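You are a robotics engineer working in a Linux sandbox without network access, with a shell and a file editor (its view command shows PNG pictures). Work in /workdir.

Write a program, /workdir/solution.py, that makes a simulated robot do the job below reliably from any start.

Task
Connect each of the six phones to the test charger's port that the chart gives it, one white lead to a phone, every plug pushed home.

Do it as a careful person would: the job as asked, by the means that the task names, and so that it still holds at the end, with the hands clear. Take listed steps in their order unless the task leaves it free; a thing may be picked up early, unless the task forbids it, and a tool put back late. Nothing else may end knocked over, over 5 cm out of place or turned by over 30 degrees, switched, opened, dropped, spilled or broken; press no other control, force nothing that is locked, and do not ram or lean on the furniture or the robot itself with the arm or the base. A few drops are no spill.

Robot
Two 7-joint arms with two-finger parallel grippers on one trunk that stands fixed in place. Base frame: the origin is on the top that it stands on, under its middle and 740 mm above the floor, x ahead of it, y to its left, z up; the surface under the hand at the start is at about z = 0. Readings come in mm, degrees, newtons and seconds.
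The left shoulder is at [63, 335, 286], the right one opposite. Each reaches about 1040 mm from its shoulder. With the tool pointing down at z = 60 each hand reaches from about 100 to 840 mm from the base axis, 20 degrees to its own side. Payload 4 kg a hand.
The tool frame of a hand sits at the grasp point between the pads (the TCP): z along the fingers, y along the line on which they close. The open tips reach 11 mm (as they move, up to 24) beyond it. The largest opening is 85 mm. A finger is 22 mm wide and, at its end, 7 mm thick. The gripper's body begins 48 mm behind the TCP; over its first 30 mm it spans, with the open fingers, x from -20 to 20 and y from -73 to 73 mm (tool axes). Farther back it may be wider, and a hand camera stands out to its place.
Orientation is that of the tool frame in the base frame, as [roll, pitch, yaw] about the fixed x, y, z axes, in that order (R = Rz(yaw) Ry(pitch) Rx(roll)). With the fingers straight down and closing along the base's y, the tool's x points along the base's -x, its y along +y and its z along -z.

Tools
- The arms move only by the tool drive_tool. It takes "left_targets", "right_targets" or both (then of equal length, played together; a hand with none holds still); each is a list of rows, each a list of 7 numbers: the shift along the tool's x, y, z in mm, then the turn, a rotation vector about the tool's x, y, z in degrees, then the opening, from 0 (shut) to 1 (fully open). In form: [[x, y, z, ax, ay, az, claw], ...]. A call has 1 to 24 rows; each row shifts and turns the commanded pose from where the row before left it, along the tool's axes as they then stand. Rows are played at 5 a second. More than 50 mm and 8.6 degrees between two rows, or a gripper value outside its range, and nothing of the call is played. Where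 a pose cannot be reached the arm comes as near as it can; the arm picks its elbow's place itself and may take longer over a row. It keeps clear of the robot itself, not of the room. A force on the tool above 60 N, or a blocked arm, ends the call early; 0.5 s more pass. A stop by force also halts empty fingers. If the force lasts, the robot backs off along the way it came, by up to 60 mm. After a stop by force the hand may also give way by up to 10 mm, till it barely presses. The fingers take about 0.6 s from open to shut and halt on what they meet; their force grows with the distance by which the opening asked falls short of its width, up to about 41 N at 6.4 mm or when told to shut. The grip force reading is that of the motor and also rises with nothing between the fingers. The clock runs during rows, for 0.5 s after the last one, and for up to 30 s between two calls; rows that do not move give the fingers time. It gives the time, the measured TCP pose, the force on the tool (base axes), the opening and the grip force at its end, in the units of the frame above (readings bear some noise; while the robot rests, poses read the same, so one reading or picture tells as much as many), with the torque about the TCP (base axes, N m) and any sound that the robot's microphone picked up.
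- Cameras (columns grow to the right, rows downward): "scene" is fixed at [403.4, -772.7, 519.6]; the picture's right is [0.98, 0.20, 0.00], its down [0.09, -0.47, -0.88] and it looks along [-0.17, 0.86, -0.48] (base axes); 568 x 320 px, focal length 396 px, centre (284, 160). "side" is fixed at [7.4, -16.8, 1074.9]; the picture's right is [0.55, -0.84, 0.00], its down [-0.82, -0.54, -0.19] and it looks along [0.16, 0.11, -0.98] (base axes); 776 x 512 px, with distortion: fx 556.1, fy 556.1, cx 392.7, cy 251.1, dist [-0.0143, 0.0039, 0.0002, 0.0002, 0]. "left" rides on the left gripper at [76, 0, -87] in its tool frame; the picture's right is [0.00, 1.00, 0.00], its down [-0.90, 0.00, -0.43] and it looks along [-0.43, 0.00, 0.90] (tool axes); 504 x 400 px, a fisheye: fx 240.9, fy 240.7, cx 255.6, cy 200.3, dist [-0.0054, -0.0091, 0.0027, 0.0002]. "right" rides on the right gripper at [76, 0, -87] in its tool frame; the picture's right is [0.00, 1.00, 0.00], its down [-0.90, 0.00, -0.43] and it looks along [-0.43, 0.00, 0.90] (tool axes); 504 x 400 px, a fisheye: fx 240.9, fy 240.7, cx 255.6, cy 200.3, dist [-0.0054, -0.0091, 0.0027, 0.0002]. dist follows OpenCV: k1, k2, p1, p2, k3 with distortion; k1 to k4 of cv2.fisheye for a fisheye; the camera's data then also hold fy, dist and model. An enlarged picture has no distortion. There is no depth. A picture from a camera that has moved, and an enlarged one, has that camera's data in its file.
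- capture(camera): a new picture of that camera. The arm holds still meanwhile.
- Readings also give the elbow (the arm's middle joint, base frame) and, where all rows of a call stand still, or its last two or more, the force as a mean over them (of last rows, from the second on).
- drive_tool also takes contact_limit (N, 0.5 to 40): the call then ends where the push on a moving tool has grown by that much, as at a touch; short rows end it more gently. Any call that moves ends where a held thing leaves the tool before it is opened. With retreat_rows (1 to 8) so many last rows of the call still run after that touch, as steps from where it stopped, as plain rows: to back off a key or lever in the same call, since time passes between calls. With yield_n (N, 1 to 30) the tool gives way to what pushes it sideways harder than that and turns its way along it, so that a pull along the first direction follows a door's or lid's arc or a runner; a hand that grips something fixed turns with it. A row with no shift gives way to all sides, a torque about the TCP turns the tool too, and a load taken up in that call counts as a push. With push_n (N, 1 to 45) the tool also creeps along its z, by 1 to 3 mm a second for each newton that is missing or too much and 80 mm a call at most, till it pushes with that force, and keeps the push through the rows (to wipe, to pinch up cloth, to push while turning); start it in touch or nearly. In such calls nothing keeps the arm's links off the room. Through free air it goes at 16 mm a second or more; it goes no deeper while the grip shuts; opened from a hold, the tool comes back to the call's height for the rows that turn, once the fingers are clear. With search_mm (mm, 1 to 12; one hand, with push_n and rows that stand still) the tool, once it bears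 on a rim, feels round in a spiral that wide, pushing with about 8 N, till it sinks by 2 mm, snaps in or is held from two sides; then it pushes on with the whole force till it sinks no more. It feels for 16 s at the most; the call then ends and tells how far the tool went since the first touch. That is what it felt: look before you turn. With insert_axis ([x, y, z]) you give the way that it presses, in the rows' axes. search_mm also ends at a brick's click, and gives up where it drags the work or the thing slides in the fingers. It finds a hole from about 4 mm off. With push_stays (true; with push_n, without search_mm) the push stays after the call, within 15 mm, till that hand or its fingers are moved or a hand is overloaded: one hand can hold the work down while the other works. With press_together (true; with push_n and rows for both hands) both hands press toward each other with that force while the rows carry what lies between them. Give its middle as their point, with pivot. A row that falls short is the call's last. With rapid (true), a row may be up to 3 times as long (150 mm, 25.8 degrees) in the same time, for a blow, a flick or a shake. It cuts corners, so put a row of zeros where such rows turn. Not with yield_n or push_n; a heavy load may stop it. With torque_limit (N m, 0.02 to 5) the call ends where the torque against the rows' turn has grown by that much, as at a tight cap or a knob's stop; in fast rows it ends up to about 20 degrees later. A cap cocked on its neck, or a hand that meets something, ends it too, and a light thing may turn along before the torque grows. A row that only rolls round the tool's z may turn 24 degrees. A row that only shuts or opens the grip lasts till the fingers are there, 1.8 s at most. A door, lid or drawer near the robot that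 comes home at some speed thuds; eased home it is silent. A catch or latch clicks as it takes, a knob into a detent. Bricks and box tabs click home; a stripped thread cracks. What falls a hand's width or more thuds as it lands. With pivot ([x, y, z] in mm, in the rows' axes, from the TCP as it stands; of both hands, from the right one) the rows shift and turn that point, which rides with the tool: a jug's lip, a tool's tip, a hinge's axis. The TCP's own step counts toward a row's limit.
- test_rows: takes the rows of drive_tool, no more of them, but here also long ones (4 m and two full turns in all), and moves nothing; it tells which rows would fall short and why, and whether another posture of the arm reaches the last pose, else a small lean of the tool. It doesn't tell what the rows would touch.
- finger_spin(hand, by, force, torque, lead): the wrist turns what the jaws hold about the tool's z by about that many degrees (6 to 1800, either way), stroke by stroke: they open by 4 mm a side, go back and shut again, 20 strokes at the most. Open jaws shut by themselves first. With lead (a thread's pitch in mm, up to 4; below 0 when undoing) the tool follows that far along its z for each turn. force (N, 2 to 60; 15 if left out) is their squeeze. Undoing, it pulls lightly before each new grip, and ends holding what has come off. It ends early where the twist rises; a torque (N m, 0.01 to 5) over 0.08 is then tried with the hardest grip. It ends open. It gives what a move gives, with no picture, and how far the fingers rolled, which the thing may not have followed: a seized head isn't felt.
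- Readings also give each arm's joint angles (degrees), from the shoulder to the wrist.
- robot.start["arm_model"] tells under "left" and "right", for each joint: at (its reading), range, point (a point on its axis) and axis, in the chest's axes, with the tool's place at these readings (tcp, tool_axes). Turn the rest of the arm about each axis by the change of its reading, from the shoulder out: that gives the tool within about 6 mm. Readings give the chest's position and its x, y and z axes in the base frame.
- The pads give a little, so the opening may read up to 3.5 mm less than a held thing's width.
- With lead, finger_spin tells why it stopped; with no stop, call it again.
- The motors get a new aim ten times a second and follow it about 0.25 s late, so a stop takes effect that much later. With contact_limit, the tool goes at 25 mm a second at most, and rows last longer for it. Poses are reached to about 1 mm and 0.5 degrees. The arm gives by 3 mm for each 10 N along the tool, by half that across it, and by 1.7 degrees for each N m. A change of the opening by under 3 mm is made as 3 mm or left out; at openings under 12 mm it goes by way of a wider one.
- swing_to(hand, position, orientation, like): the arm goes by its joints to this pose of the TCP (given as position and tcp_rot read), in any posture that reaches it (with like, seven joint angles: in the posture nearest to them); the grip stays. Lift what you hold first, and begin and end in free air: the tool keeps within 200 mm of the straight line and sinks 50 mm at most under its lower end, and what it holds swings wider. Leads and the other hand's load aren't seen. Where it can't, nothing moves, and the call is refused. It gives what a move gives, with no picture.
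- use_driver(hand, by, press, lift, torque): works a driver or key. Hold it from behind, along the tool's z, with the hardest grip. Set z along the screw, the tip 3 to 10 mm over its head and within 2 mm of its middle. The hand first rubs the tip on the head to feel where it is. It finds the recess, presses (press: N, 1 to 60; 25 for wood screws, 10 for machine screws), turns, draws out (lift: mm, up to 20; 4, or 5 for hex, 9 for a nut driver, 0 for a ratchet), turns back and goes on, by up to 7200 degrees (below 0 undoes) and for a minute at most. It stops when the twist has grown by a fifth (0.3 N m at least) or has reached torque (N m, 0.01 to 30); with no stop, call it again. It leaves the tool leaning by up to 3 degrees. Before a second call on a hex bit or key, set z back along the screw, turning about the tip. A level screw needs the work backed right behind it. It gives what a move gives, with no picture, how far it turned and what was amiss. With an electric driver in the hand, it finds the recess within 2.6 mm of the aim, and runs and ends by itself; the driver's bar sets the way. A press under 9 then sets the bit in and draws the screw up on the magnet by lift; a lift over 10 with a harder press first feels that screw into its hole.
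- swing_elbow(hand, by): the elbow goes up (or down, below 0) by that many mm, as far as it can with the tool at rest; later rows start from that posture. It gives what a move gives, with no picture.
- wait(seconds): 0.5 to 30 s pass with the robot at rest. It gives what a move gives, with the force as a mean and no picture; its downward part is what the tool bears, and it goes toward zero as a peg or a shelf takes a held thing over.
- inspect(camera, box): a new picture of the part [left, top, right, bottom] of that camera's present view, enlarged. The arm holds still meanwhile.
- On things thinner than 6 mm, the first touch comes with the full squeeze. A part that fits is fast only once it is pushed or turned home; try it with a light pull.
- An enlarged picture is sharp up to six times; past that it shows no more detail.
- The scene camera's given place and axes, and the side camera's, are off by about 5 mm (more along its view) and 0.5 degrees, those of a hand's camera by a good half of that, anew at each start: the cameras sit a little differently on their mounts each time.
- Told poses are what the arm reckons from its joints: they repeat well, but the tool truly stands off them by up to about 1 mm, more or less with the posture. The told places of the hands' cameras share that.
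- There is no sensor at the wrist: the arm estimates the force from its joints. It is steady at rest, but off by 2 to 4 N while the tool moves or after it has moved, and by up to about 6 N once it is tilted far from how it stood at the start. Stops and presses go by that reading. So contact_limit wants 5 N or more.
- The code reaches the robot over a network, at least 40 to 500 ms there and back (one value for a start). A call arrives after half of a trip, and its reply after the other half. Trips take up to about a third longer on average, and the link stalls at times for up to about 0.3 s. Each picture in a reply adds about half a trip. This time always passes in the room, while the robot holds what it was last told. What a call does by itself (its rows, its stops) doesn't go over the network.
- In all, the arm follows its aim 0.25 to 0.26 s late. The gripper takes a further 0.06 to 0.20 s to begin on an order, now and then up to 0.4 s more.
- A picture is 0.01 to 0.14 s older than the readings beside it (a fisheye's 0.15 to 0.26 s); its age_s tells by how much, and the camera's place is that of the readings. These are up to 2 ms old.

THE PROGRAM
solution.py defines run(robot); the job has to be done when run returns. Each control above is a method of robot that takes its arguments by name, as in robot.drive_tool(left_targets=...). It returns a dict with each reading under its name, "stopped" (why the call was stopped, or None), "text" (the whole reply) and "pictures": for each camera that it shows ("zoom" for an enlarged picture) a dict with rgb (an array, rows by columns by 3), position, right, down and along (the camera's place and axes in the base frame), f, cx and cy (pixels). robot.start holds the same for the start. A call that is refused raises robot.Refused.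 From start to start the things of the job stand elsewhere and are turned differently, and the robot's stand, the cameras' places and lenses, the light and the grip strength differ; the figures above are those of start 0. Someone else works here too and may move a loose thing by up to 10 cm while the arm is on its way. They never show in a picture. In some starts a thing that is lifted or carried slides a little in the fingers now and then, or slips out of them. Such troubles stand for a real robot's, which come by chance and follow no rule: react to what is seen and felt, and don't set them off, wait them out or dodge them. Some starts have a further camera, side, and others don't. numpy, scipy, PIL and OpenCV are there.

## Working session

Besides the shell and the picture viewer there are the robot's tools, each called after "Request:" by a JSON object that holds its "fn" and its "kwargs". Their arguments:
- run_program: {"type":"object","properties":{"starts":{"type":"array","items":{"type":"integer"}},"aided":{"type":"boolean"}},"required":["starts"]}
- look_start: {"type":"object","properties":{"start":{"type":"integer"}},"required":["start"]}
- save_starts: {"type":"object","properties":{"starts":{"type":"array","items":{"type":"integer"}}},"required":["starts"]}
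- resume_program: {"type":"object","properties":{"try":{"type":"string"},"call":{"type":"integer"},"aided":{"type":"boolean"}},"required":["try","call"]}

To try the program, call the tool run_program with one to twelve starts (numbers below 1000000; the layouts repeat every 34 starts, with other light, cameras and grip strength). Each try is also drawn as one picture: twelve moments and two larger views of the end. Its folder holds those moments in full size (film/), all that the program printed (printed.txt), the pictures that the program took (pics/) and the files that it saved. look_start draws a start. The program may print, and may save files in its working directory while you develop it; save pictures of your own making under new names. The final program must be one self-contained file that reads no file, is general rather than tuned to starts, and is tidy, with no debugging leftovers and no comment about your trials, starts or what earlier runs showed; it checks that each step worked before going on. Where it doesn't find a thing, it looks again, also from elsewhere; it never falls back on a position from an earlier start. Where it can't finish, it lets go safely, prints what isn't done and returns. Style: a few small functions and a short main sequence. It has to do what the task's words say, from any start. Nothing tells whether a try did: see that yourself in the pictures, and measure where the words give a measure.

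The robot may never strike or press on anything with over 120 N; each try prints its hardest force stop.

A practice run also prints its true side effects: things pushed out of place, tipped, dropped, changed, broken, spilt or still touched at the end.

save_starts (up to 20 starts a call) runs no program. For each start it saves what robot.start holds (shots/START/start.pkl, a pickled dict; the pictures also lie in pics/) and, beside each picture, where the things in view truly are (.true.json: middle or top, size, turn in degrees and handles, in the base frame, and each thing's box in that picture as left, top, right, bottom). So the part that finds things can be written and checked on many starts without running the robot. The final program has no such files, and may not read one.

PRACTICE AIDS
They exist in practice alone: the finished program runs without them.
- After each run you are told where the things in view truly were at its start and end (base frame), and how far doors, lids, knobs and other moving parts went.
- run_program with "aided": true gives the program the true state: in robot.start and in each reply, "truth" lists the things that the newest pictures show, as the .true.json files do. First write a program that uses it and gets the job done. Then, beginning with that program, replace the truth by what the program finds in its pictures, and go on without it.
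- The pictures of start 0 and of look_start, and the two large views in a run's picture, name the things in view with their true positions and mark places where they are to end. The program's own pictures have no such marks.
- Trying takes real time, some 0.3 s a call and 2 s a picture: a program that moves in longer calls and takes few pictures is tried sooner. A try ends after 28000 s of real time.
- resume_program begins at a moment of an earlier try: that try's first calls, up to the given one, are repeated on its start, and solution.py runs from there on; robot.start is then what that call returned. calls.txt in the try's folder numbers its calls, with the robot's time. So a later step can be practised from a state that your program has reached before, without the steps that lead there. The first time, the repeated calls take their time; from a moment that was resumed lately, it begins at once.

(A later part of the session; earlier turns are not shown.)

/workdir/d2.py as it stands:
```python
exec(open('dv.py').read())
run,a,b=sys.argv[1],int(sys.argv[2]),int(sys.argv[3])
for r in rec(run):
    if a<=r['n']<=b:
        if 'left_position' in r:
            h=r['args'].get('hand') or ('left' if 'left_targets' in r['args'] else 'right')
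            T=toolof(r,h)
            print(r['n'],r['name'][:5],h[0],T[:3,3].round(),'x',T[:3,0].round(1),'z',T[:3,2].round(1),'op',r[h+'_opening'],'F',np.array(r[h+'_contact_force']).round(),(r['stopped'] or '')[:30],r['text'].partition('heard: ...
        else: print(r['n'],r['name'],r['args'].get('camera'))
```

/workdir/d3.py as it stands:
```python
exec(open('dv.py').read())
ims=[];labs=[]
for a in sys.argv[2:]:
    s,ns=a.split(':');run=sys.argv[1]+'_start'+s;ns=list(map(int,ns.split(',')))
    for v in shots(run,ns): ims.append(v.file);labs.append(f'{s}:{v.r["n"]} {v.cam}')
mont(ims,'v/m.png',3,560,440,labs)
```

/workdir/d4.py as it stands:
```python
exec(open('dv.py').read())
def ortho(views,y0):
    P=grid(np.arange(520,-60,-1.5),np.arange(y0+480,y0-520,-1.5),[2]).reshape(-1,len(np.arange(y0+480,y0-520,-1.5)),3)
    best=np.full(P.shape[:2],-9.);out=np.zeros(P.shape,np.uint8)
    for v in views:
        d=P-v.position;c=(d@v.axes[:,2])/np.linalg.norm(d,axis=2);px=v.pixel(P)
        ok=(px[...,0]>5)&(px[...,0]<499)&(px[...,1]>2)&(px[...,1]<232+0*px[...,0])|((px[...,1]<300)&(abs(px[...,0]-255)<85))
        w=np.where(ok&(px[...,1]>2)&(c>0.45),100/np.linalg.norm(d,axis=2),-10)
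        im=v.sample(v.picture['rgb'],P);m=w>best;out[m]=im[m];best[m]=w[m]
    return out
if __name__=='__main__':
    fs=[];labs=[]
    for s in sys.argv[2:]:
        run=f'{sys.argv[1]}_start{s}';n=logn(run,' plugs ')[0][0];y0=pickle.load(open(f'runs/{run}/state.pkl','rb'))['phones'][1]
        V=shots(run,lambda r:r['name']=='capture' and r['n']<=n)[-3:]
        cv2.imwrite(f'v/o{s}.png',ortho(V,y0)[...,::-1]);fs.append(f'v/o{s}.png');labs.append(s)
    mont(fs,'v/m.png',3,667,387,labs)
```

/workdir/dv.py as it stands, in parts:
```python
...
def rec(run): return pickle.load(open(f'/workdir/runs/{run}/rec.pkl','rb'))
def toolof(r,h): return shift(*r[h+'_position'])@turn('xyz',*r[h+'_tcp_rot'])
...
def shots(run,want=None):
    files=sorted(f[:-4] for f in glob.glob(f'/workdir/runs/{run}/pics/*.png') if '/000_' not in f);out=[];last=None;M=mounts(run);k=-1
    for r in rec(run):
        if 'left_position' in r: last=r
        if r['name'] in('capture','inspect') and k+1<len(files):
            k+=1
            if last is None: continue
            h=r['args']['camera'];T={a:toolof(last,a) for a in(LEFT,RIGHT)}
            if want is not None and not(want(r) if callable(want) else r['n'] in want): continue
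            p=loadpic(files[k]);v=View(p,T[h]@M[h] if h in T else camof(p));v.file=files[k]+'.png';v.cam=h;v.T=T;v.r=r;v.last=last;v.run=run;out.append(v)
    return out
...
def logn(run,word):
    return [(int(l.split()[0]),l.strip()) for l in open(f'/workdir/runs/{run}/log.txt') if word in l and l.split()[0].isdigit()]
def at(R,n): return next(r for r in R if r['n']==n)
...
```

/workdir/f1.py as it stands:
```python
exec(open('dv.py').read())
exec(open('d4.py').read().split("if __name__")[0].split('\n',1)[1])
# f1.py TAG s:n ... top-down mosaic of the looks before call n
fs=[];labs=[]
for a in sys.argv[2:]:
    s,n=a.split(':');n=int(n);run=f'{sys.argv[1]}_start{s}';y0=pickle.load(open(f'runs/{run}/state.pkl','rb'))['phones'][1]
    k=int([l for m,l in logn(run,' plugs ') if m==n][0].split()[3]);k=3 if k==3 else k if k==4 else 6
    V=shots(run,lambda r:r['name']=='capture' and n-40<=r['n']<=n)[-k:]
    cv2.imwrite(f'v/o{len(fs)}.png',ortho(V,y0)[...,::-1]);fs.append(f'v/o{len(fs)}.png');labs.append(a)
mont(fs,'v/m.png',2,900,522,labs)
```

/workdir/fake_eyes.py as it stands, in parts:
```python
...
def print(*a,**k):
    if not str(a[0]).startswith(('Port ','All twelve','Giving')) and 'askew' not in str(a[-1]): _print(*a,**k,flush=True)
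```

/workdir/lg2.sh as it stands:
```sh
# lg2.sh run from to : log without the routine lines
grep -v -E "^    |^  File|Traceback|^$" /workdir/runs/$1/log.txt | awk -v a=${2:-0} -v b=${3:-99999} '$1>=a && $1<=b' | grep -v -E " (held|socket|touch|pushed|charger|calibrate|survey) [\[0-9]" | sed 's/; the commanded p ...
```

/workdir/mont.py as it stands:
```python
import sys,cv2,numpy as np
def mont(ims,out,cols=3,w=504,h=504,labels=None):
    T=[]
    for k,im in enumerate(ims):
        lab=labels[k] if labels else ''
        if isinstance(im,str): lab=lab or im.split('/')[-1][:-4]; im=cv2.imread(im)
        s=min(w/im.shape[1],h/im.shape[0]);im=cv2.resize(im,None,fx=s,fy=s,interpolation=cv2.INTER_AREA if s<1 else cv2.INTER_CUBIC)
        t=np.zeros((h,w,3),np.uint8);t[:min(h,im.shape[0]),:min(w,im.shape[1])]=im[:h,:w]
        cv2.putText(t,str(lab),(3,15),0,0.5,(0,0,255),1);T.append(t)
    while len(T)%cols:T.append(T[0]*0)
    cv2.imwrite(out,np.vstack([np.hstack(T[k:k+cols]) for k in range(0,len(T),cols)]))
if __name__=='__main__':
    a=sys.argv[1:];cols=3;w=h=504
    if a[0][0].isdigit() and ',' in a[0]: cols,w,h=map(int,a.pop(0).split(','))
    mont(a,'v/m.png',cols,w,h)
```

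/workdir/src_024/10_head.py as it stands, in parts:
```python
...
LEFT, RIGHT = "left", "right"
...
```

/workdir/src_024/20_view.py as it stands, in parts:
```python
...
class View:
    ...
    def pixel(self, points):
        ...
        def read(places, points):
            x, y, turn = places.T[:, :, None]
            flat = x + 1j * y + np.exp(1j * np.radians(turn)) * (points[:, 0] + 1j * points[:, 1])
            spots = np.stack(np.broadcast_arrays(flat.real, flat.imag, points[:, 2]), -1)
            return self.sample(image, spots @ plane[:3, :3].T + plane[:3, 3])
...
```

View /workdir/v/m.png

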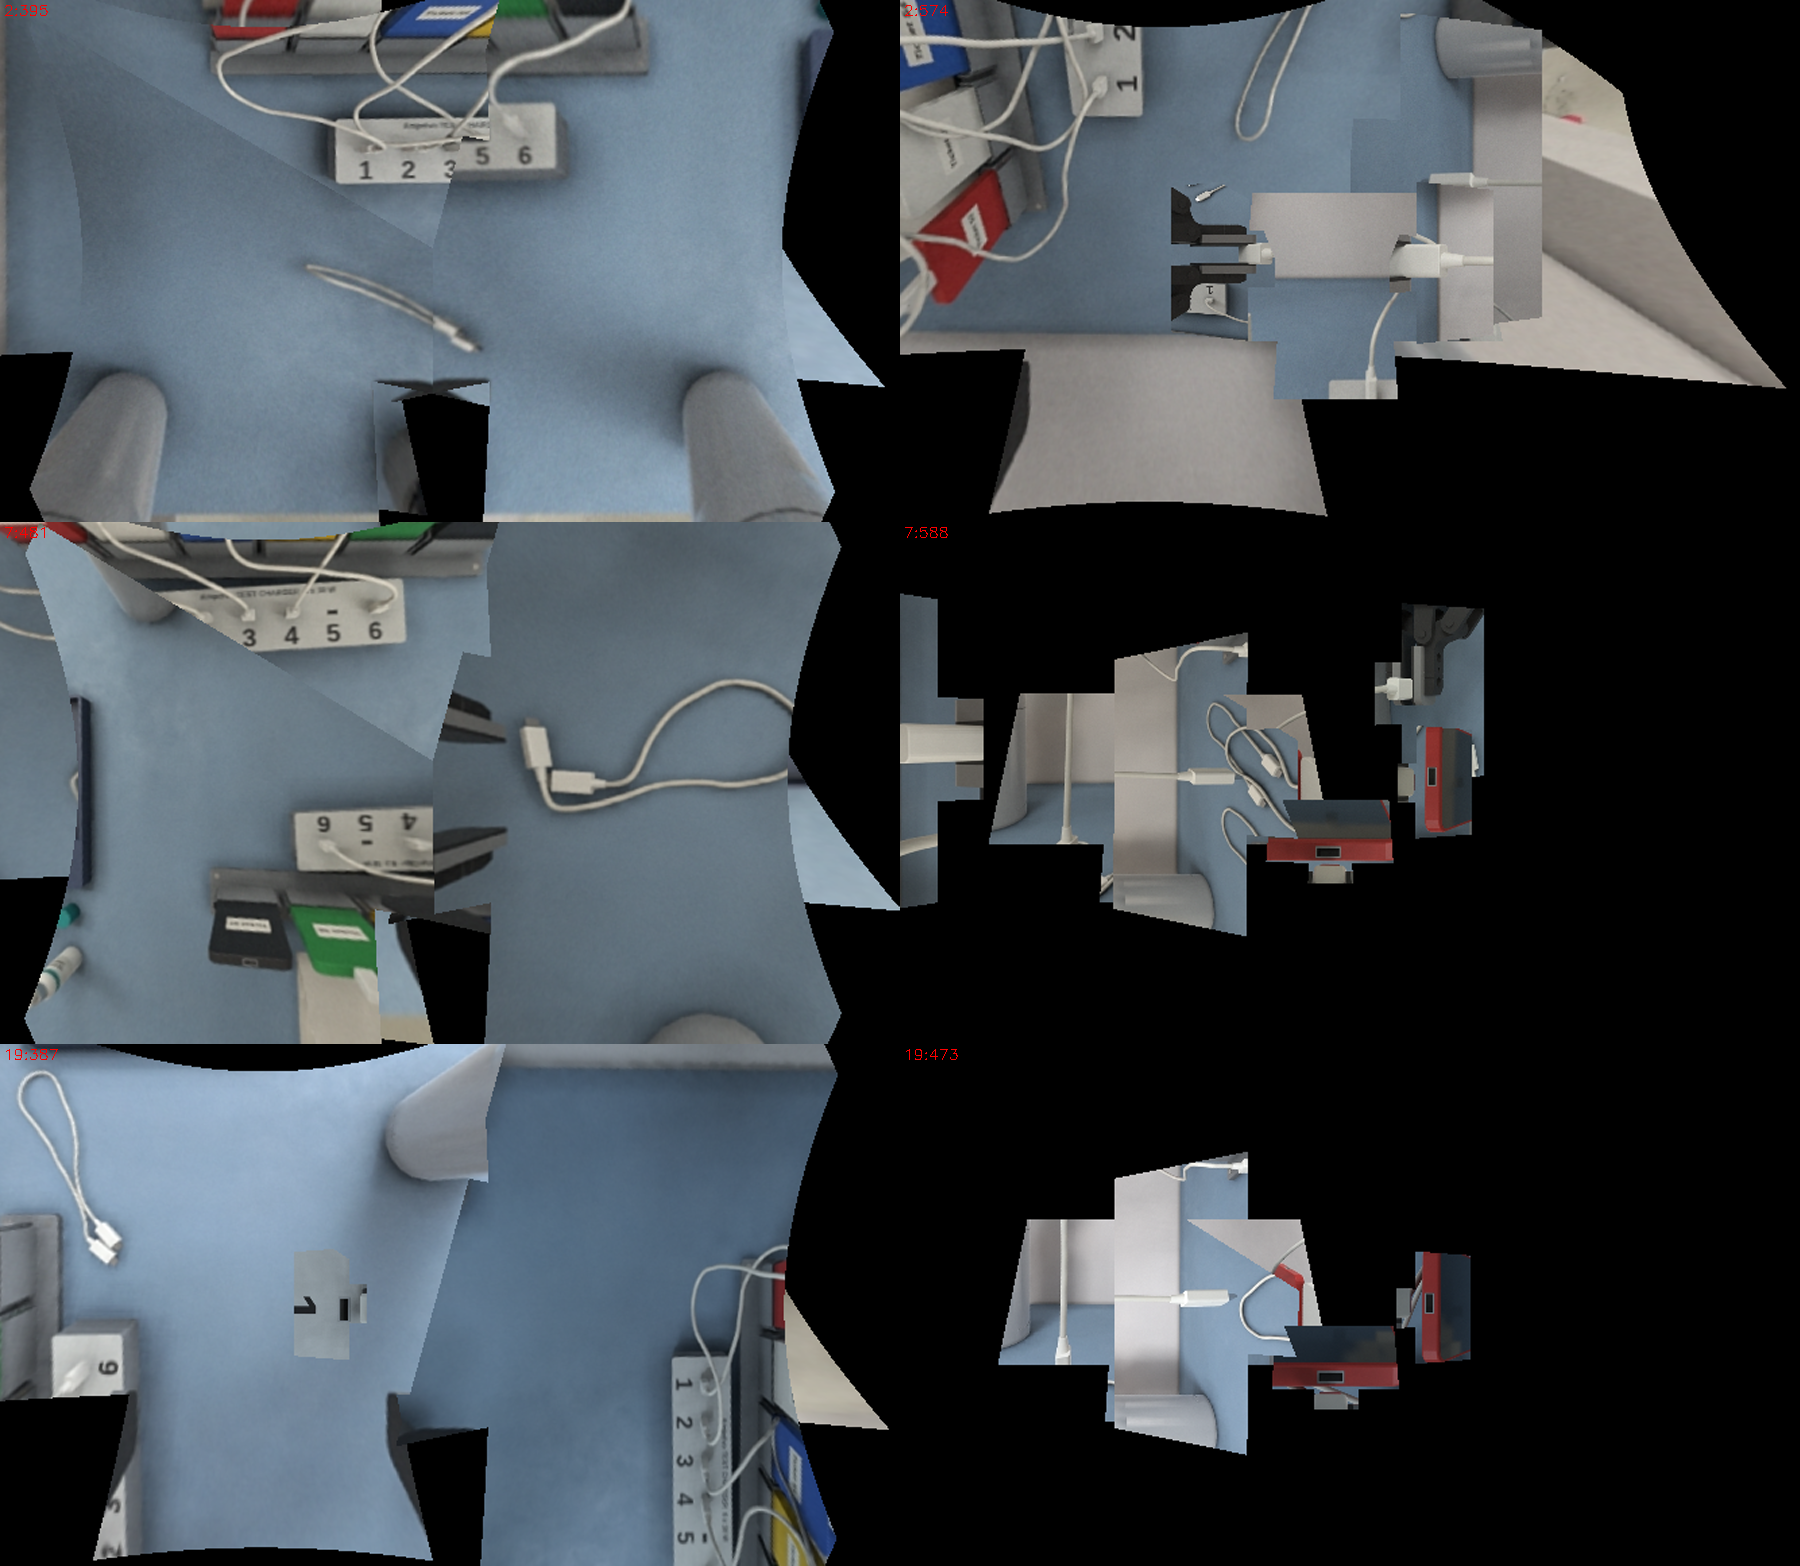

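```bash
cd /workdir && for s in 2 7 19 9; do ls runs/024_start$s/pics/*.png | wc -l; ls runs/024_start$s/pics/*.png | sed 's/.*\///' | head -8 | tr '\n' ' '; ls runs/024_start$s/pics/*.png | sed 's/.*\///' | tail -3 | tr '\n' ' '; echo; done; ls runs/024_start2; cat runs/024_start2/pics/$(ls runs/024_start2/pics | sed -n 21p) | head -c 600
```

```text
290
000_left.png 000_right.png 000_scene.png 000_side.png 001_zoom.png 002_zoom.png 007_right.png 009_right.png 992_right.png 995_right.png 998_right.png 
284
000_left.png 000_right.png 000_scene.png 000_side.png 001_zoom.png 002_zoom.png 007_right.png 009_right.png 993_right.png 996_right.png 999_right.png 
276
000_left.png 000_right.png 000_scene.png 000_side.png 001_zoom.png 002_zoom.png 008_right.png 010_right.png 993_right.png 996_right.png 999_left.png 
110
000_left.png 000_right.png 000_scene.png 000_side.png 001_zoom.png 002_zoom.png 007_right.png 009_right.png 580_zoom.png 585_zoom.png 594_side.png 
calls.txt
film
film.png
log.txt
pics
printed.txt
rec.pkl
solution.py
state.pkl
{"position": [230.1, -274.5, 306.4], "right": [-1.0, 0.0001, -0.0022], "down": [-0.0008, 0.9011, 0.4336], "along": [0.002, 0.4336, -0.9011], "f": 240.9, "cx": 255.6, "cy": 200.3, "fy": 240.7, "dist": [-0.0054, -0.0091, 0.0027, 0.0002], "model": "fisheye", "age_s": 0.211}
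```

```bash
cd /workdir && sed -i "s|files=sorted(f\[:-4\] for f in glob.glob(f'/workdir/runs/{run}/pics/\*.png') if '/000_' not in f)|files=sorted((f[:-4] for f in glob.glob(f'/workdir/runs/{run}/pics/*.png') if '/000_' not in f),key=lambda f:int(f.split('/')[-1].split('_')[0]))|" dv.py && grep -n "files=" dv.py | cut -c1-200 && python3 f1.py 024 2:395 2:574 7:481 7:588 19:387 19:473
```

```text
20:    files=sorted((f[:-4] for f in glob.glob(f'/workdir/runs/{run}/pics/*.png') if '/000_' not in f),key=lambda f:int(f.split('/')[-1].split('_')[0]));out=[];last=None;M=mounts(run);k=-1
```

View /workdir/v/m.png

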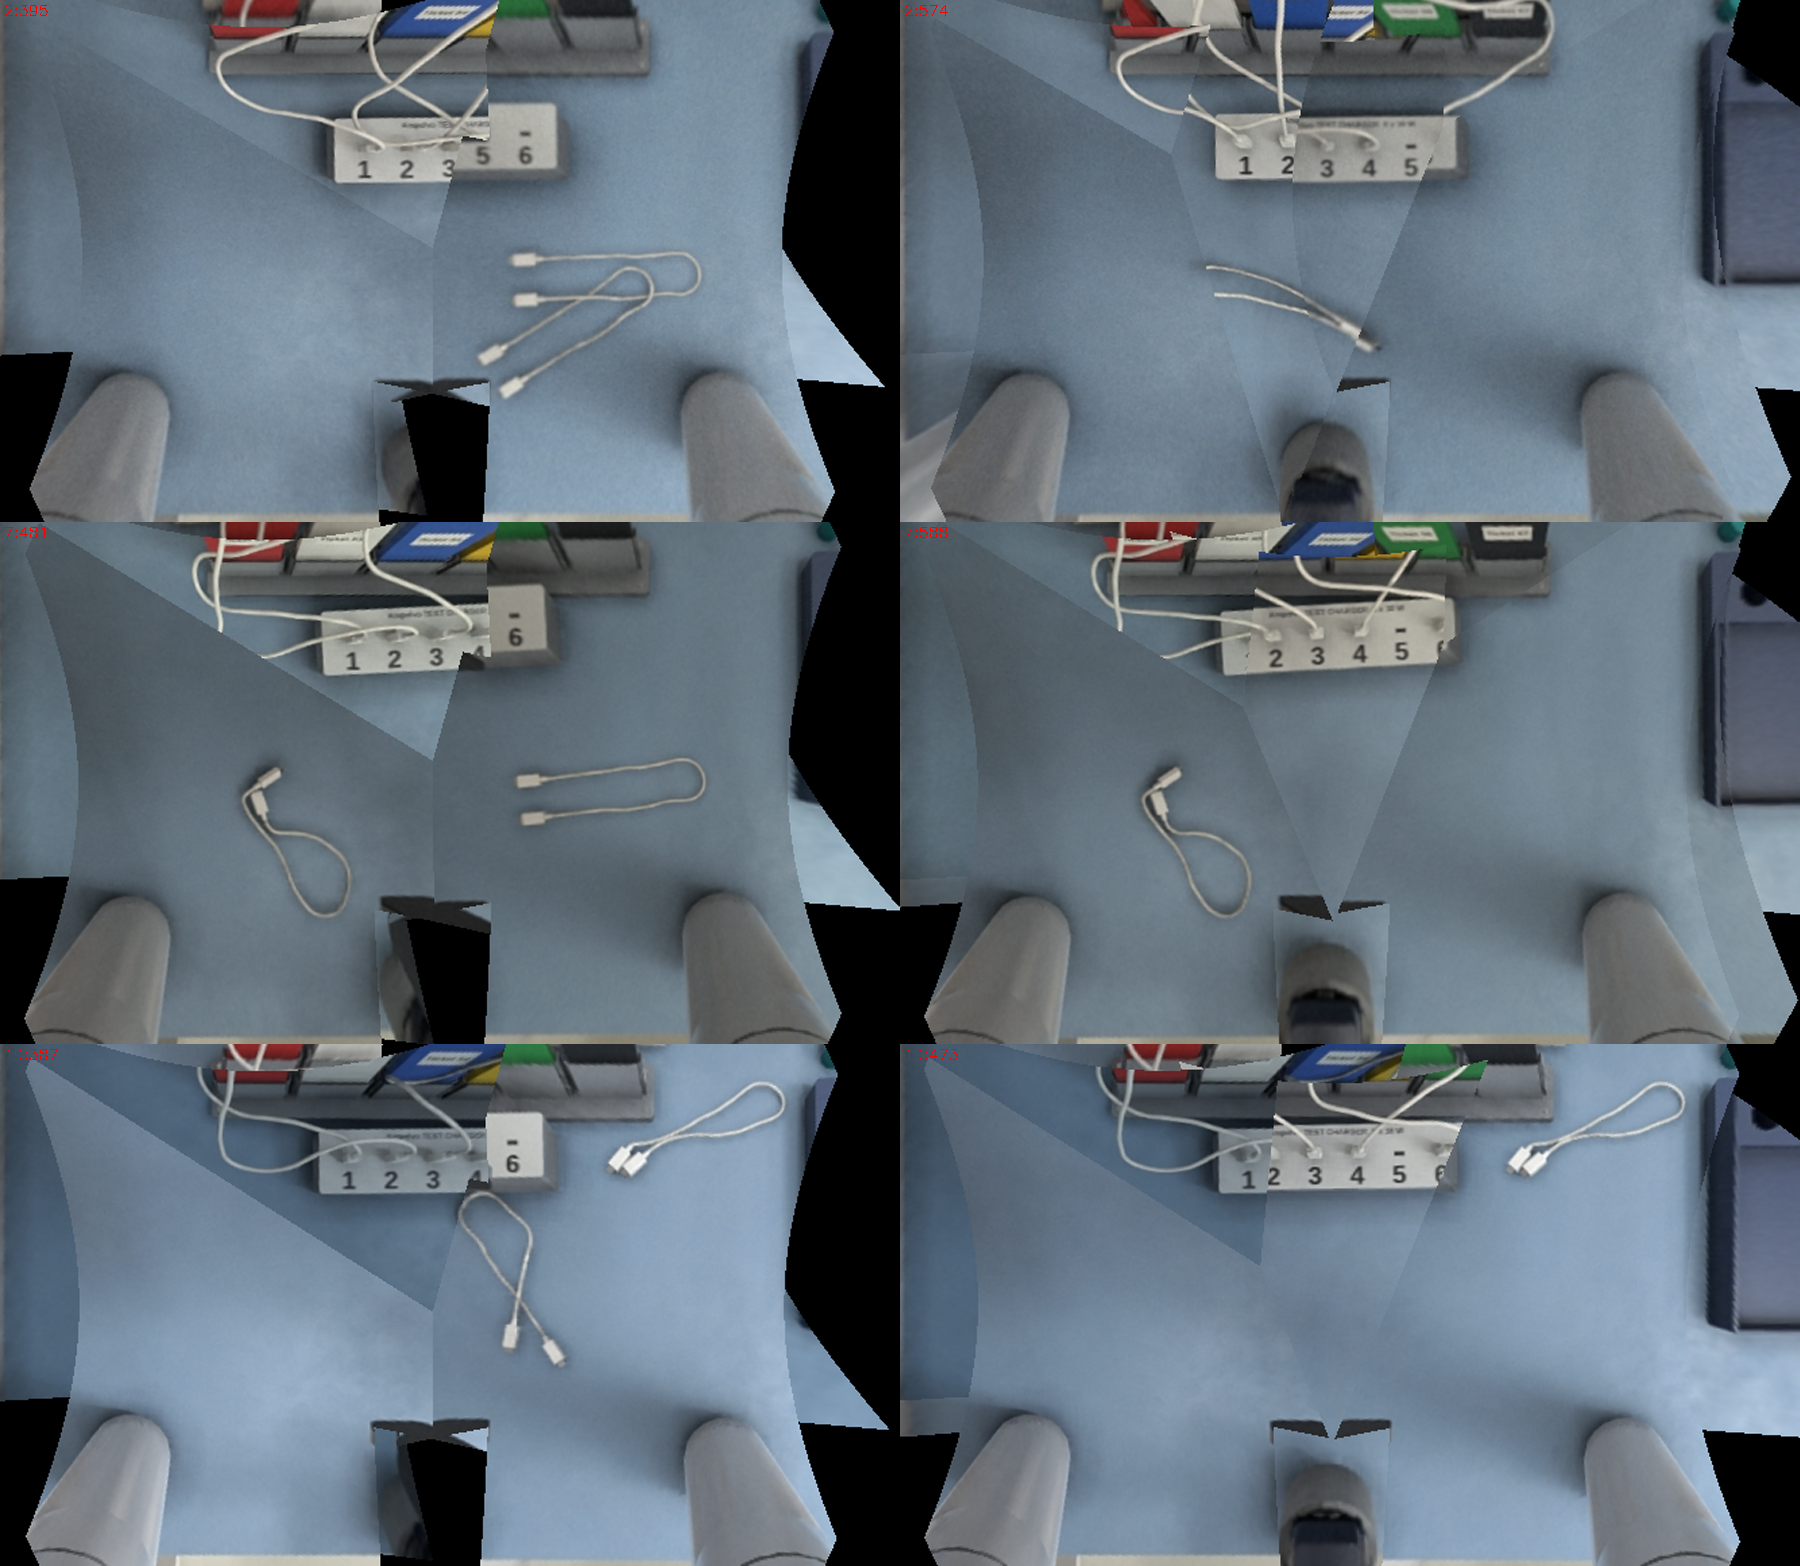

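```bash
cd /workdir; sh lg2.sh 024_start22 20 112 150; python3 d2.py 024_start22 84 103; echo; sh lg2.sh 024_start22 395 445 150;  python3 d2.py 024_start22 428 438
```

```text
 20 72 pick [371.0 378.9 -72.0] ([367.8 379.5 -72.0]) (250 left -12 0 0 0) [0.00 -0.00 -0.00]
 23 78 closed left [13.2]
 24 82 --- 1 pass_back
 30 108 held by left [-3.4 0.14 1.43 0.94 19.9 0.00] 0.54
 32 112 closed right [7.6]
 34 115 --- 1 pass_first_plug
 39 133 held by right [7.6] [-0.43 -0.01 2.9 -1.25 0.03 90.0] 0.68
 42 138 closed left [12.7]
 44 141 --- 1 catch_second_plug
 54 163 hanging at [11.9 -23.6 -11.2 1.8 1.7 71.2] 0.70
 56 167 closed right [14.8]
 57 168 --- 1 plug_phone
 65 177 close [-0.08 0.18 0.00] 2.85
 70 183 ! heard: snap
 72 186 --- 1 pass_second_plug
 75 191 held by right [14.8] [-0.91 0.25 1.06 -0.97 0.96 -30.4] 0.76
 78 197 closed left [13.2]
 80 200 --- 1 plug_charger
 89 210 close [0.54 0.06 0.00] 2.87
 94 216 ! heard: snap
 97 219 --- 2 take_lead
101 237 ! swing_to None heard: pop, thud
110 268 plugs 3 ([273.0 341.0 -55.0] [287.0 442.0 40.0] [149.0 334.0 -67.0] [239.0 320.0 -60.0] [252.0 81.0 72.0] [213.0 96.0 72.0] [188.0 351.0 -67.0
84 inspect left
85 drive l [347. 266.  89.] x [-1.  -0.2 -0. ] z [ 0.  0. -1.] op 13.2 F [2. 2. 0.]  
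86 drive l [348. 267.  80.] x [-1.  -0.2 -0. ] z [ 0.  0. -1.] op 13.2 F [3. 4. 4.] stopped in row 1 (left hand):  
87 drive l [342. 293.  82.] x [-1.  -0.2 -0. ] z [ 0.  0. -1.] op 13.2 F [2. 4. 3.]  
88 drive l [349. 282.  82.] x [-1.  -0.2 -0. ] z [ 0.  0. -1.] op 13.2 F [2. 2. 3.]  
89 inspect left
90 drive l [345. 281.  83.] x [-1.  -0.2 -0. ] z [ 0.  0. -1.] op 13.2 F [1. 3. 1.]  
91 drive l [345. 282.  83.] x [-1.  -0.2 -0. ] z [ 0.  0. -1.] op 13.2 F [1. 3. 1.]  
92 drive l [345. 281.  78.] x [-1.  -0.2 -0. ] z [ 0.  0. -1.] op 13.2 F [2. 3. 1.] stopped in row 1 (left hand):  
93 drive l [345. 281.  76.] x [-1.  -0.2 -0. ] z [ 0.  0. -1.] op 13.2 F [-2.  2. 10.]  
94 drive l [345. 282.  74.] x [-1.  -0.2 -0. ] z [ 0. -0. -1.] op 13.2 F [-7.  0. 20.]  snap
95 drive l [345. 282.  74.] x [-1.  -0.2 -0. ] z [ 0. -0. -1.] op 34.0 F [2. 2. 3.]  
96 drive l [345. 280. 184.] x [-1.  -0.2 -0. ] z [ 0.  0. -1.] op 33.6 F [ 2.  1. -8.]  
97 capture side
98 swing r [283.  13. 197.] x [0.2 0.7 0.6] z [ 0.3  0.6 -0.8] op 34.4 F [ 1. -1.  1.]  
99 swing r [ 420. -335.  420.] x [0.9 0.  0.3] z [ 0.3 -0.  -0.9] op 34.4 F [-1.  1. -1.]  
100 drive l [346. 279. 179.] x [-1.  -0.2 -0. ] z [ 0. -0. -1.] op 84.0 F [ 3. -2. -6.]  
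101 swing l [347. 483. 480.] x [-0.6  0.6 -0.6] z [ 0.4 -0.4 -0.8] op 85.3 F [-2.  2.  3.]  pop, thud
102 swing l [280. 389. 260.] x [1. 0. 0.] z [ 0.  0. -1.] op 85.3 F [2. 2. 3.]  
103 capture left

398 913 close [-0.33 -0.16 0.00] 2.41
404 921 ! heard: snap
406 925 --- 6 pass_second_plug
410 937 held by right [13.2] [0.48 -0.17 -0.30 0.56 -4.3 0.00] 0.63
413 942 closed left [13.2]
415 945 --- 6 plug_charger
424 956 close [0.06 0.20 0.00] 3.11
429 962 ! heard: snap
432 966 --- 5 take_lead
436 982 ! swing_to None heard: pop, thud
445 1013 plugs 3 ([110.0 373.0 123.0] [240.0 243.0 -129.0] [353.0 54.0 -85.0] [195.0 11.0 98.0] [236.0 16.0 92.0] [232.0 239.0 48.0])
428 drive l [384.  99.  77.] x [-1.  -0.1  0. ] z [-0.  0. -1.] op 13.2 F [ 0.  2. 13.]  
429 drive l [384. 100.  73.] x [-1.  -0.1  0. ] z [-0. -0. -1.] op 13.2 F [ 1.  2. 15.]  snap
430 drive l [384. 100.  73.] x [-1.  -0.1  0. ] z [-0. -0. -1.] op 34.0 F [1. 2. 2.]  
431 drive l [384. 100. 186.] x [-1.  -0.1  0. ] z [-0.  0. -1.] op 33.6 F [ 2. -0. -0.]  
432 capture side
433 swing r [ 469. -186.  324.] x [0.1 0.8 0.6] z [ 0.8  0.3 -0.5] op 33.6 F [-1. -4.  2.]  
434 swing r [ 420. -335.  421.] x [ 0.9 -0.   0.3] z [ 0.3 -0.  -0.9] op 33.6 F [-0. -1. -3.]  
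435 drive l [384. 100. 185.] x [-1.  -0.1  0. ] z [-0. -0. -1.] op 84.4 F [ 4. -0. -4.]  
436 swing l [285. 326. 418.] x [-0.2 -0.7 -0.7] z [ 0.2  0.6 -0.7] op 84.8 F [0. 1. 1.]  pop, thud
437 swing l [280. 389. 261.] x [1. 0. 0.] z [ 0. -0. -1.] op 84.8 F [2. 1. 1.]  
438 capture left
```

```bash
cd /workdir && sh lg2.sh 024_start12 410 452 150;  python3 d2.py 024_start12 428 446; echo; sh lg2.sh 024_start13 425 460 250;  python3 d2.py 024_start13 432 447
```

```text
411 983 --- 3 pass_second_plug
415 996 held by right [13.3] [1.8 0.56 0.06 -1.44 -8.7 0.00] 0.82
418 1003 closed left [13.3]
420 1006 --- 3 plug_charger
429 1019 close [-0.35 0.14 0.00] 2.73
435 1029 ! heard: snap
438 1033 --- 6 take_lead
442 1049 ! swing_to None heard: pop
445 1060 ! swing_to None heard: thud, thud
452 1082 plugs 3 ([267.0 93.0 -110.0] [235.0 121.0 -112.0] [265.0 -80.0 112.0] [224.0 -83.0 104.0] [204.0 233.0 -50.0] [357.0 339.0 -157.0])
428 drive l [365.  31.  82.] x [-1.  -0.2 -0. ] z [ 0.  0. -1.] op 13.3 F [-0.  1. -1.]  
429 inspect left
430 drive l [362.  30.  82.] x [-1.  -0.2 -0. ] z [ 0.  0. -1.] op 13.3 F [ 0.  0. -2.]  
431 drive l [361.  30.  83.] x [-1.  -0.2 -0. ] z [ 0.  0. -1.] op 13.3 F [-0.  1. -2.]  
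432 drive l [361.  30.  79.] x [-1.  -0.2 -0. ] z [ 0.  0. -1.] op 13.3 F [-1. -0. -0.] stopped in row 1 (left hand):  
433 drive l [361.  30.  78.] x [-1.  -0.2 -0.1] z [ 0.1  0.  -1. ] op 13.3 F [-2.  4. 13.]  
434 drive l [361.  30.  78.] x [-1.  -0.2 -0. ] z [ 0.  0. -1.] op 13.3 F [-2.  4. 20.]  
435 drive l [361.  30.  74.] x [-1.  -0.2 -0. ] z [ 0.  0. -1.] op 13.3 F [-4.  3. 25.]  snap
436 drive l [361.  30.  74.] x [-1.  -0.2 -0. ] z [ 0.  0. -1.] op 33.4 F [ 0. -0.  0.]  
437 drive l [360.  31. 172.] x [-1.  -0.2 -0. ] z [ 0.  0. -1.] op 33.8 F [  3.  -4. -22.]  
438 capture side
439 swing r [ 307. -192.  335.] x [0.8 0.6 0. ] z [-0.3  0.5 -0.8] op 33.4 F [ 1. -1.  0.]  
440 swing r [ 420. -335.  421.] x [ 0.9 -0.   0.3] z [ 0.3  0.  -0.9] op 33.4 F [ 1.  1. -1.]  
441 drive l [361.  30. 181.] x [-1.  -0.2 -0. ] z [ 0.  0. -1.] op 85.1 F [-1.  2. -0.]  
442 swing l [335.  46. 387.] x [-0.2 -1.  -0. ] z [ 0.5 -0.1 -0.9] op 85.1 F [ 0.  1. -0.]  pop
443 swing l [280. 184. 260.] x [ 1. -0. -0.] z [-0.  0. -1.] op 85.1 F [1. 1. 0.]  
444 capture left
445 swing l [521. 336. 520.] x [0.7 0.  0.7] z [ 0.7  0.  -0.7] op 85.1 F [ 0. -0. -0.]  thud, thud
446 drive r [ 420. -335.  420.] x [0.9 0.  0.3] z [ 0.3  0.  -0.9] op 84.7 F [ 1.  1. -1.]  

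426 910 --- 5 take_lead
439 955 plugs 3 ([358.0 372.0 40.0])
443 979 ! swing_to stopped (left hand): the force on the tool passed its limit at 66 N (the readings are from after the stop)
443 979 TROUBLE 5 take_lead stopped (left hand): the force on the tool passed its limit at 66 N (the readings are from after the stop)
445 982 --- 5 take_lead
432 capture left
433 swing l [520. 334. 520.] x [0.7 0.  0.7] z [ 0.7  0.  -0.7] op 85.1 F [ 0.  1. -2.]  
434 drive r [ 420. -336.  419.] x [0.9 0.  0.3] z [ 0.3  0.  -0.9] op 85.1 F [ 1. -3. -2.]  
435 swing r [ 296. -133.  383.] x [ 0.3  0.8 -0.4] z [ 0.5 -0.5 -0.7] op 85.1 F [ 1. -2. -1.]  
436 swing r [229. 260. 219.] x [-0.  1. -0.] z [-0. -0. -1.] op 85.1 F [-2. -2. -1.]  
437 capture right
438 swing r [230.   2. 220.] x [-0. -1.  0.] z [ 0. -0. -1.] op 85.1 F [ 0. -1. -3.]  
439 capture right
440 swing r [ 420. -335.  420.] x [0.9 0.  0.3] z [ 0.3 -0.  -0.9] op 85.1 F [ 0. -1. -2.]  
441 drive l [520. 335. 520.] x [0.7 0.  0.7] z [ 0.7  0.  -0.7] op 34.5 F [ 0.  1. -2.]  
442 swing l [616.  15. 563.] x [-0.4 -0.9  0.2] z [ 0.8 -0.4 -0.5] op 34.5 F [ 0.  1. -1.]  
443 swing l [434. 348. 179.] x [-0.6 -0.8 -0.1] z [ 0.2 -0.1 -1. ] op 38.4 F [ 3. -0. -0.] stopped (left hand): the force 
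444 wait r [ 420. -335.  420.] x [0.9 0.  0.3] z [ 0.3 -0.  -0.9] op 85.1 F [-0. -1. -1.]  
445 drive r [ 420. -335.  420.] x [0.9 0.  0.3] z [ 0.3 -0.  -0.9] op 34.5 F [-0. -1. -1.]  
446 drive l [435. 348. 180.] x [-0.6 -0.8 -0.1] z [ 0.2 -0.1 -1. ] op 85.1 F [ 2.  1. -1.]  
447 swing l [329. 590. 422.] x [ 1.   0.  -0.1] z [-0.1  0.3 -0.9] op 85.1 F [ 1. -1. -1.]  
```

```bash
cd /workdir && cat > f2.py <<'E'
exec(open('dv.py').read())
# force on L at the retreat after each charger insertion, all runs of a tag
for run in sorted(glob.glob(f'runs/{sys.argv[1]}_start*'),key=lambda r:int(r.split('start')[1])):
    run=run[5:];R=rec(run);out=[]
    for i,r in enumerate(R):
        if 'snap' in r['text'].partition('heard:')[2] and i+3<len(R):
            a,b=R[i+1],R[i+2]
            if 'left_position' not in b: continue
            d=np.array(b['left_contact_force'])-a['left_contact_force']
            ch=r['left_position'][2]<120
            out.append(f"{'C' if ch else 'p'}{b['n']}:{d[2]:.0f}")
    print(run[4:],*[o for o in out if o[0]=='C'],'|',*[o.split(':')[1] for o in out if o[0]=='p'])
E
python3 f2.py 024; python3 f2.py 021; python3 d3.py 024 22:81,97,432 12:421,438,444
```

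```text
start2 C83:-0 C169:-1 C297:-1 C380:1 C550:0 | 0 -0 -1 0 0
start7 C86:-1 C214:-1 C381:-1 C466:-1 C567:-1 | -0 -0 -1 -2 -1
start9 C82:-1 C186:-2 C270:-2 C353:-0 C452:0 C536:-2 | -2 0 -2 -2 -1 -0
start10 C82:-1 C167:-1 C252:-1 C408:-1 C491:-1 C599:0 | -2 -1 0 -2 -3 -1
start12 C86:-2 C205:-3 C352:-2 C437:-22 C521:-0 C606:0 | -3 -3 -0 -1 -1 0
start13 C96:-4 C180:-5 C262:-2 C343:-2 C425:-2 C585:-2 | -2 -1 -1 0 -2 -1
start19 C103:-3 C189:-0 C272:-0 C373:-1 C456:-1 | 0 -2 -1 -0 -2
start20 C85:-0 C186:0 C268:-0 C351:-1 C452:0 C567:0 | 0 1 -1 -1 -2 -0
start21 C102:-0 C205:-1 C321:0 C421:1 C503:-1 C622:-1 | -1 -1 -1 1 -0 0
start22 C96:-10 C180:-1 C263:1 C347:-2 C431:-2 C566:-1 | 1 -2 0 -2 1 -1
start23 C85:-2 C186:-3 C270:-2 C355:0 C479:-0 C565:-1 | -0 0 -1 0 -2 -1
start24 C83:-2 C169:-0 C252:-0 C373:-1 C473:-2 C557:-1 | -1 -1 -1 -1 -2 0
start0 C80:-0 C157:-0 C250:-1 C342:-2 C481:-1 C845:1 | -0 -2 0 -1 0 0
start2 C79:-1 C172:-1 C248:-1 C325:-2 C403:-2 C507:-1 | -2 -1 -1 -1 1 -2
start3 C90:-1 C167:0 C244:-0 C339:-2 C423:0 C526:2 | 2 0 -2 -1 -1 1
start7 C98:-2 C206:0 | 1 0 0
start9 C77:0 C154:0 C229:1 C315:0 C390:-0 | -0 -2 0 -1 -1
start10 C78:0 | -1
start11 C90:-2 C208:-4 C332:-1 C409:-1 C506:-2 C603:-3 | -2 -1 -2 -0 -1 1
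start12 C81:-2 | -3
start13 C79:-2 C156:-0 C250:-3 C325:-1 | 0 -2 -0 -1 -2
start15 C81:-2 C158:-1 C249:-2 C324:-1 C413:2 C490:-0 | -2 -0 -1 -1 -2 -3
start18 C78:-2 C153:-1 C230:-2 C306:-1 C383:-3 C476:0 | -0 -1 -0 -2 -1 -2
start25 C98:-0 C174:-3 C250:-3 C382:-1 C467:-1 C585:-2 | -2 -3 -4 -1 -1 -1
```

View /workdir/v/m.png

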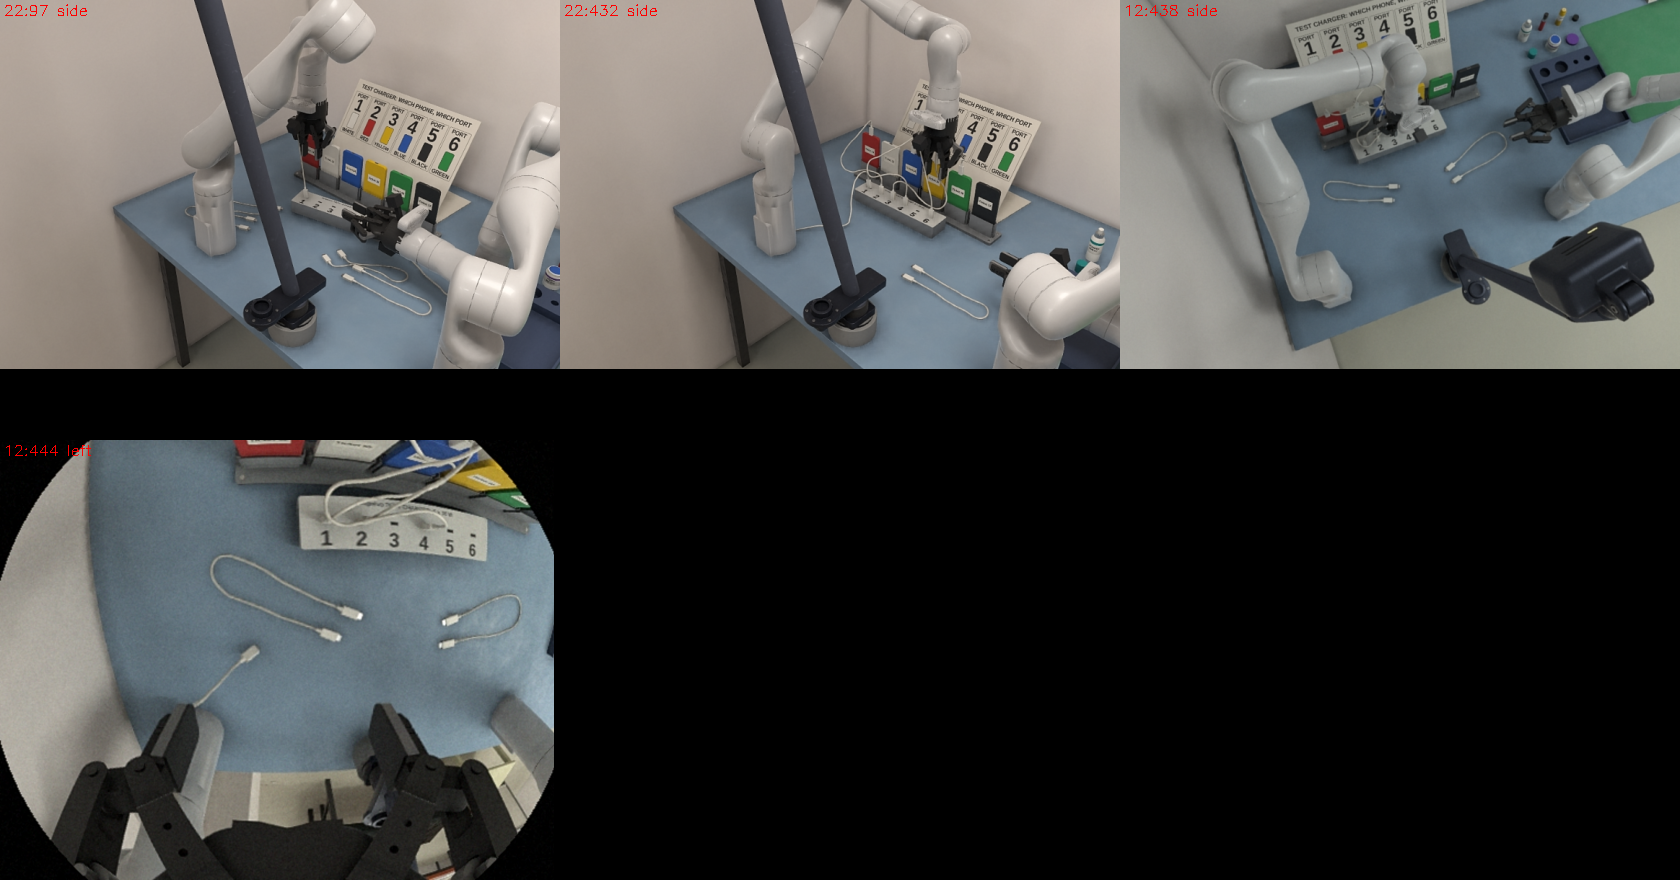

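```bash
cd /workdir && cat > f3.py <<'E'
exec(open('dv.py').read())
# f3.py TAG half s:n ... crops of side pictures round the left TCP
ims=[];labs=[];H=int(sys.argv[2])
for a in sys.argv[3:]:
    s,ns=a.split(':');run=sys.argv[1]+'_start'+s
    for v in shots(run,list(map(int,ns.split(',')))):
        im=cv2.imread(v.file)
        if v.cam in('side','scene'):
            c=v.pixel(v.T[LEFT][:3,3]).round().astype(int);im=cv2.getRectSubPix(im,(2*H,2*H),(float(c[0]),float(c[1])))
            im=cv2.resize(im,(560,560),interpolation=cv2.INTER_CUBIC);im=(255*(im/255.)**.7).astype(np.uint8)
        f=f'v/o{len(ims)}.png';cv2.imwrite(f,im);ims.append(f);labs.append(f'{s}:{v.r["n"]} {v.cam}')
mont(ims,'v/m.png',3,560,560,labs)
E
python3 f3.py 024 80 22:97,432,80,83 12:438,420; ls runs/024_start22/pics | sed -n 20,44p | tr '\n' ' '
```

```text
017_right.png 020_right.json 020_right.png 027_left.json 027_left.png 040_zoom.json 040_zoom.png 041_zoom.json 041_zoom.png 052_zoom.json 052_zoom.png 053_zoom.json 053_zoom.png 068_zoom.json 068_zoom.png 071_zoom.json 071_zoom.png 078_zoom.json 078_zoom.png 083_zoom.json 083_zoom.png 094_zoom.json 094_zoom.png 095_zoom.json 095_zoom.png 
```

View /workdir/v/m.png

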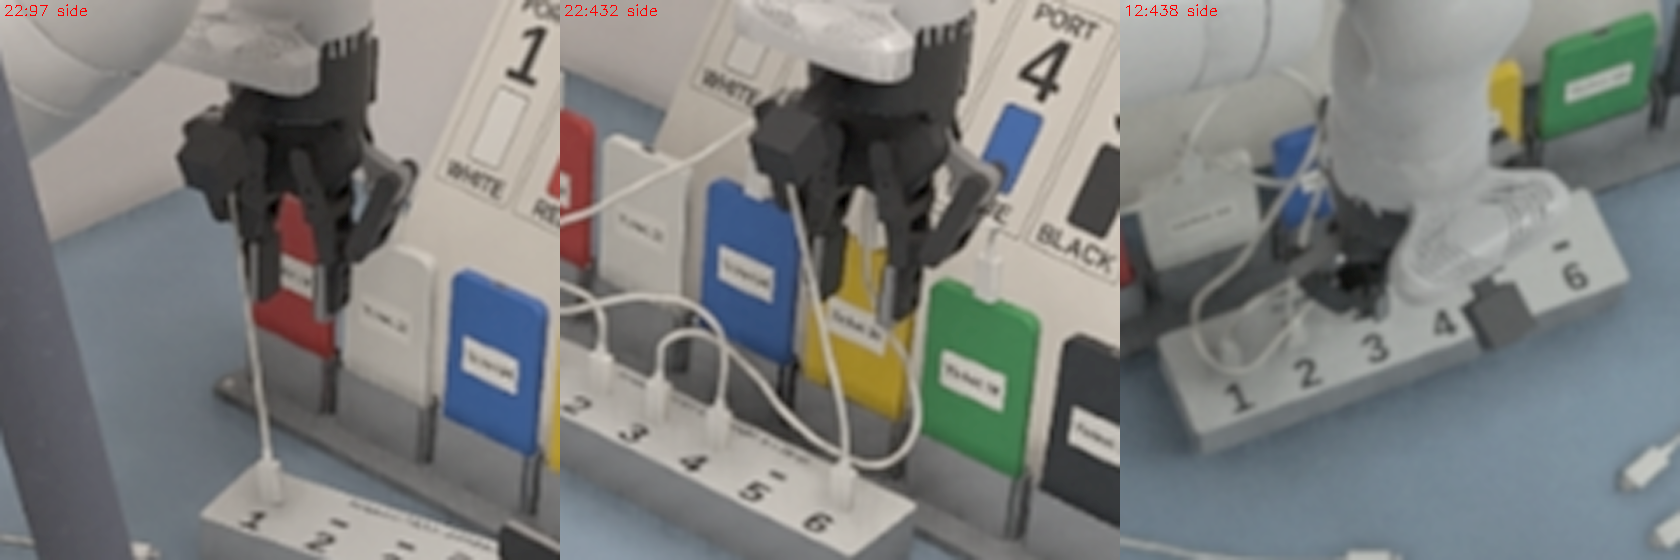

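```bash
cd /workdir; cat > f4.py <<'E'
exec(open('dv.py').read())
rows=[]
for run in sorted(glob.glob(f'runs/{sys.argv[1]}_start*'),key=lambda r:int(r.split('start')[1])):
    run=run[5:];R=rec(run);L=logn(run,'--- ')
    for (n0,a),(n,b) in zip(L,L[1:]):
        if 'pass_second' in a and 'plug_charger' in b:
            r=next(at(R,k) for k in range(n,0,-1) if 'left_position' in at(R,k));T=toolof(r,LEFT);yaw=np.degrees(np.arctan2(T[1,0],T[0,0]))%360
            V=shots(run,lambda r:r['name']=='capture' and n<r['n']<n+4)
            if V: rows.append((yaw,f"{run[9:]}:{a.split()[3]} {yaw:.0f}",V[0].picture['rgb'][215:400,180:330,::-1]))
rows.sort(key=lambda r:r[0]);W=13
im=np.zeros((185*((len(rows)+W-1)//W),150*W,3),np.uint8)
for i,(y,l,c) in enumerate(rows):
    c=c.copy();cv2.putText(c,l,(2,14),0,.5,(0,255,255),1);im[i//W*185:][:185,i%W*150:][:,:150]=c
cv2.imwrite('v/m.png',im)
E
python3 f4.py 024
```

```text
(no output)
```

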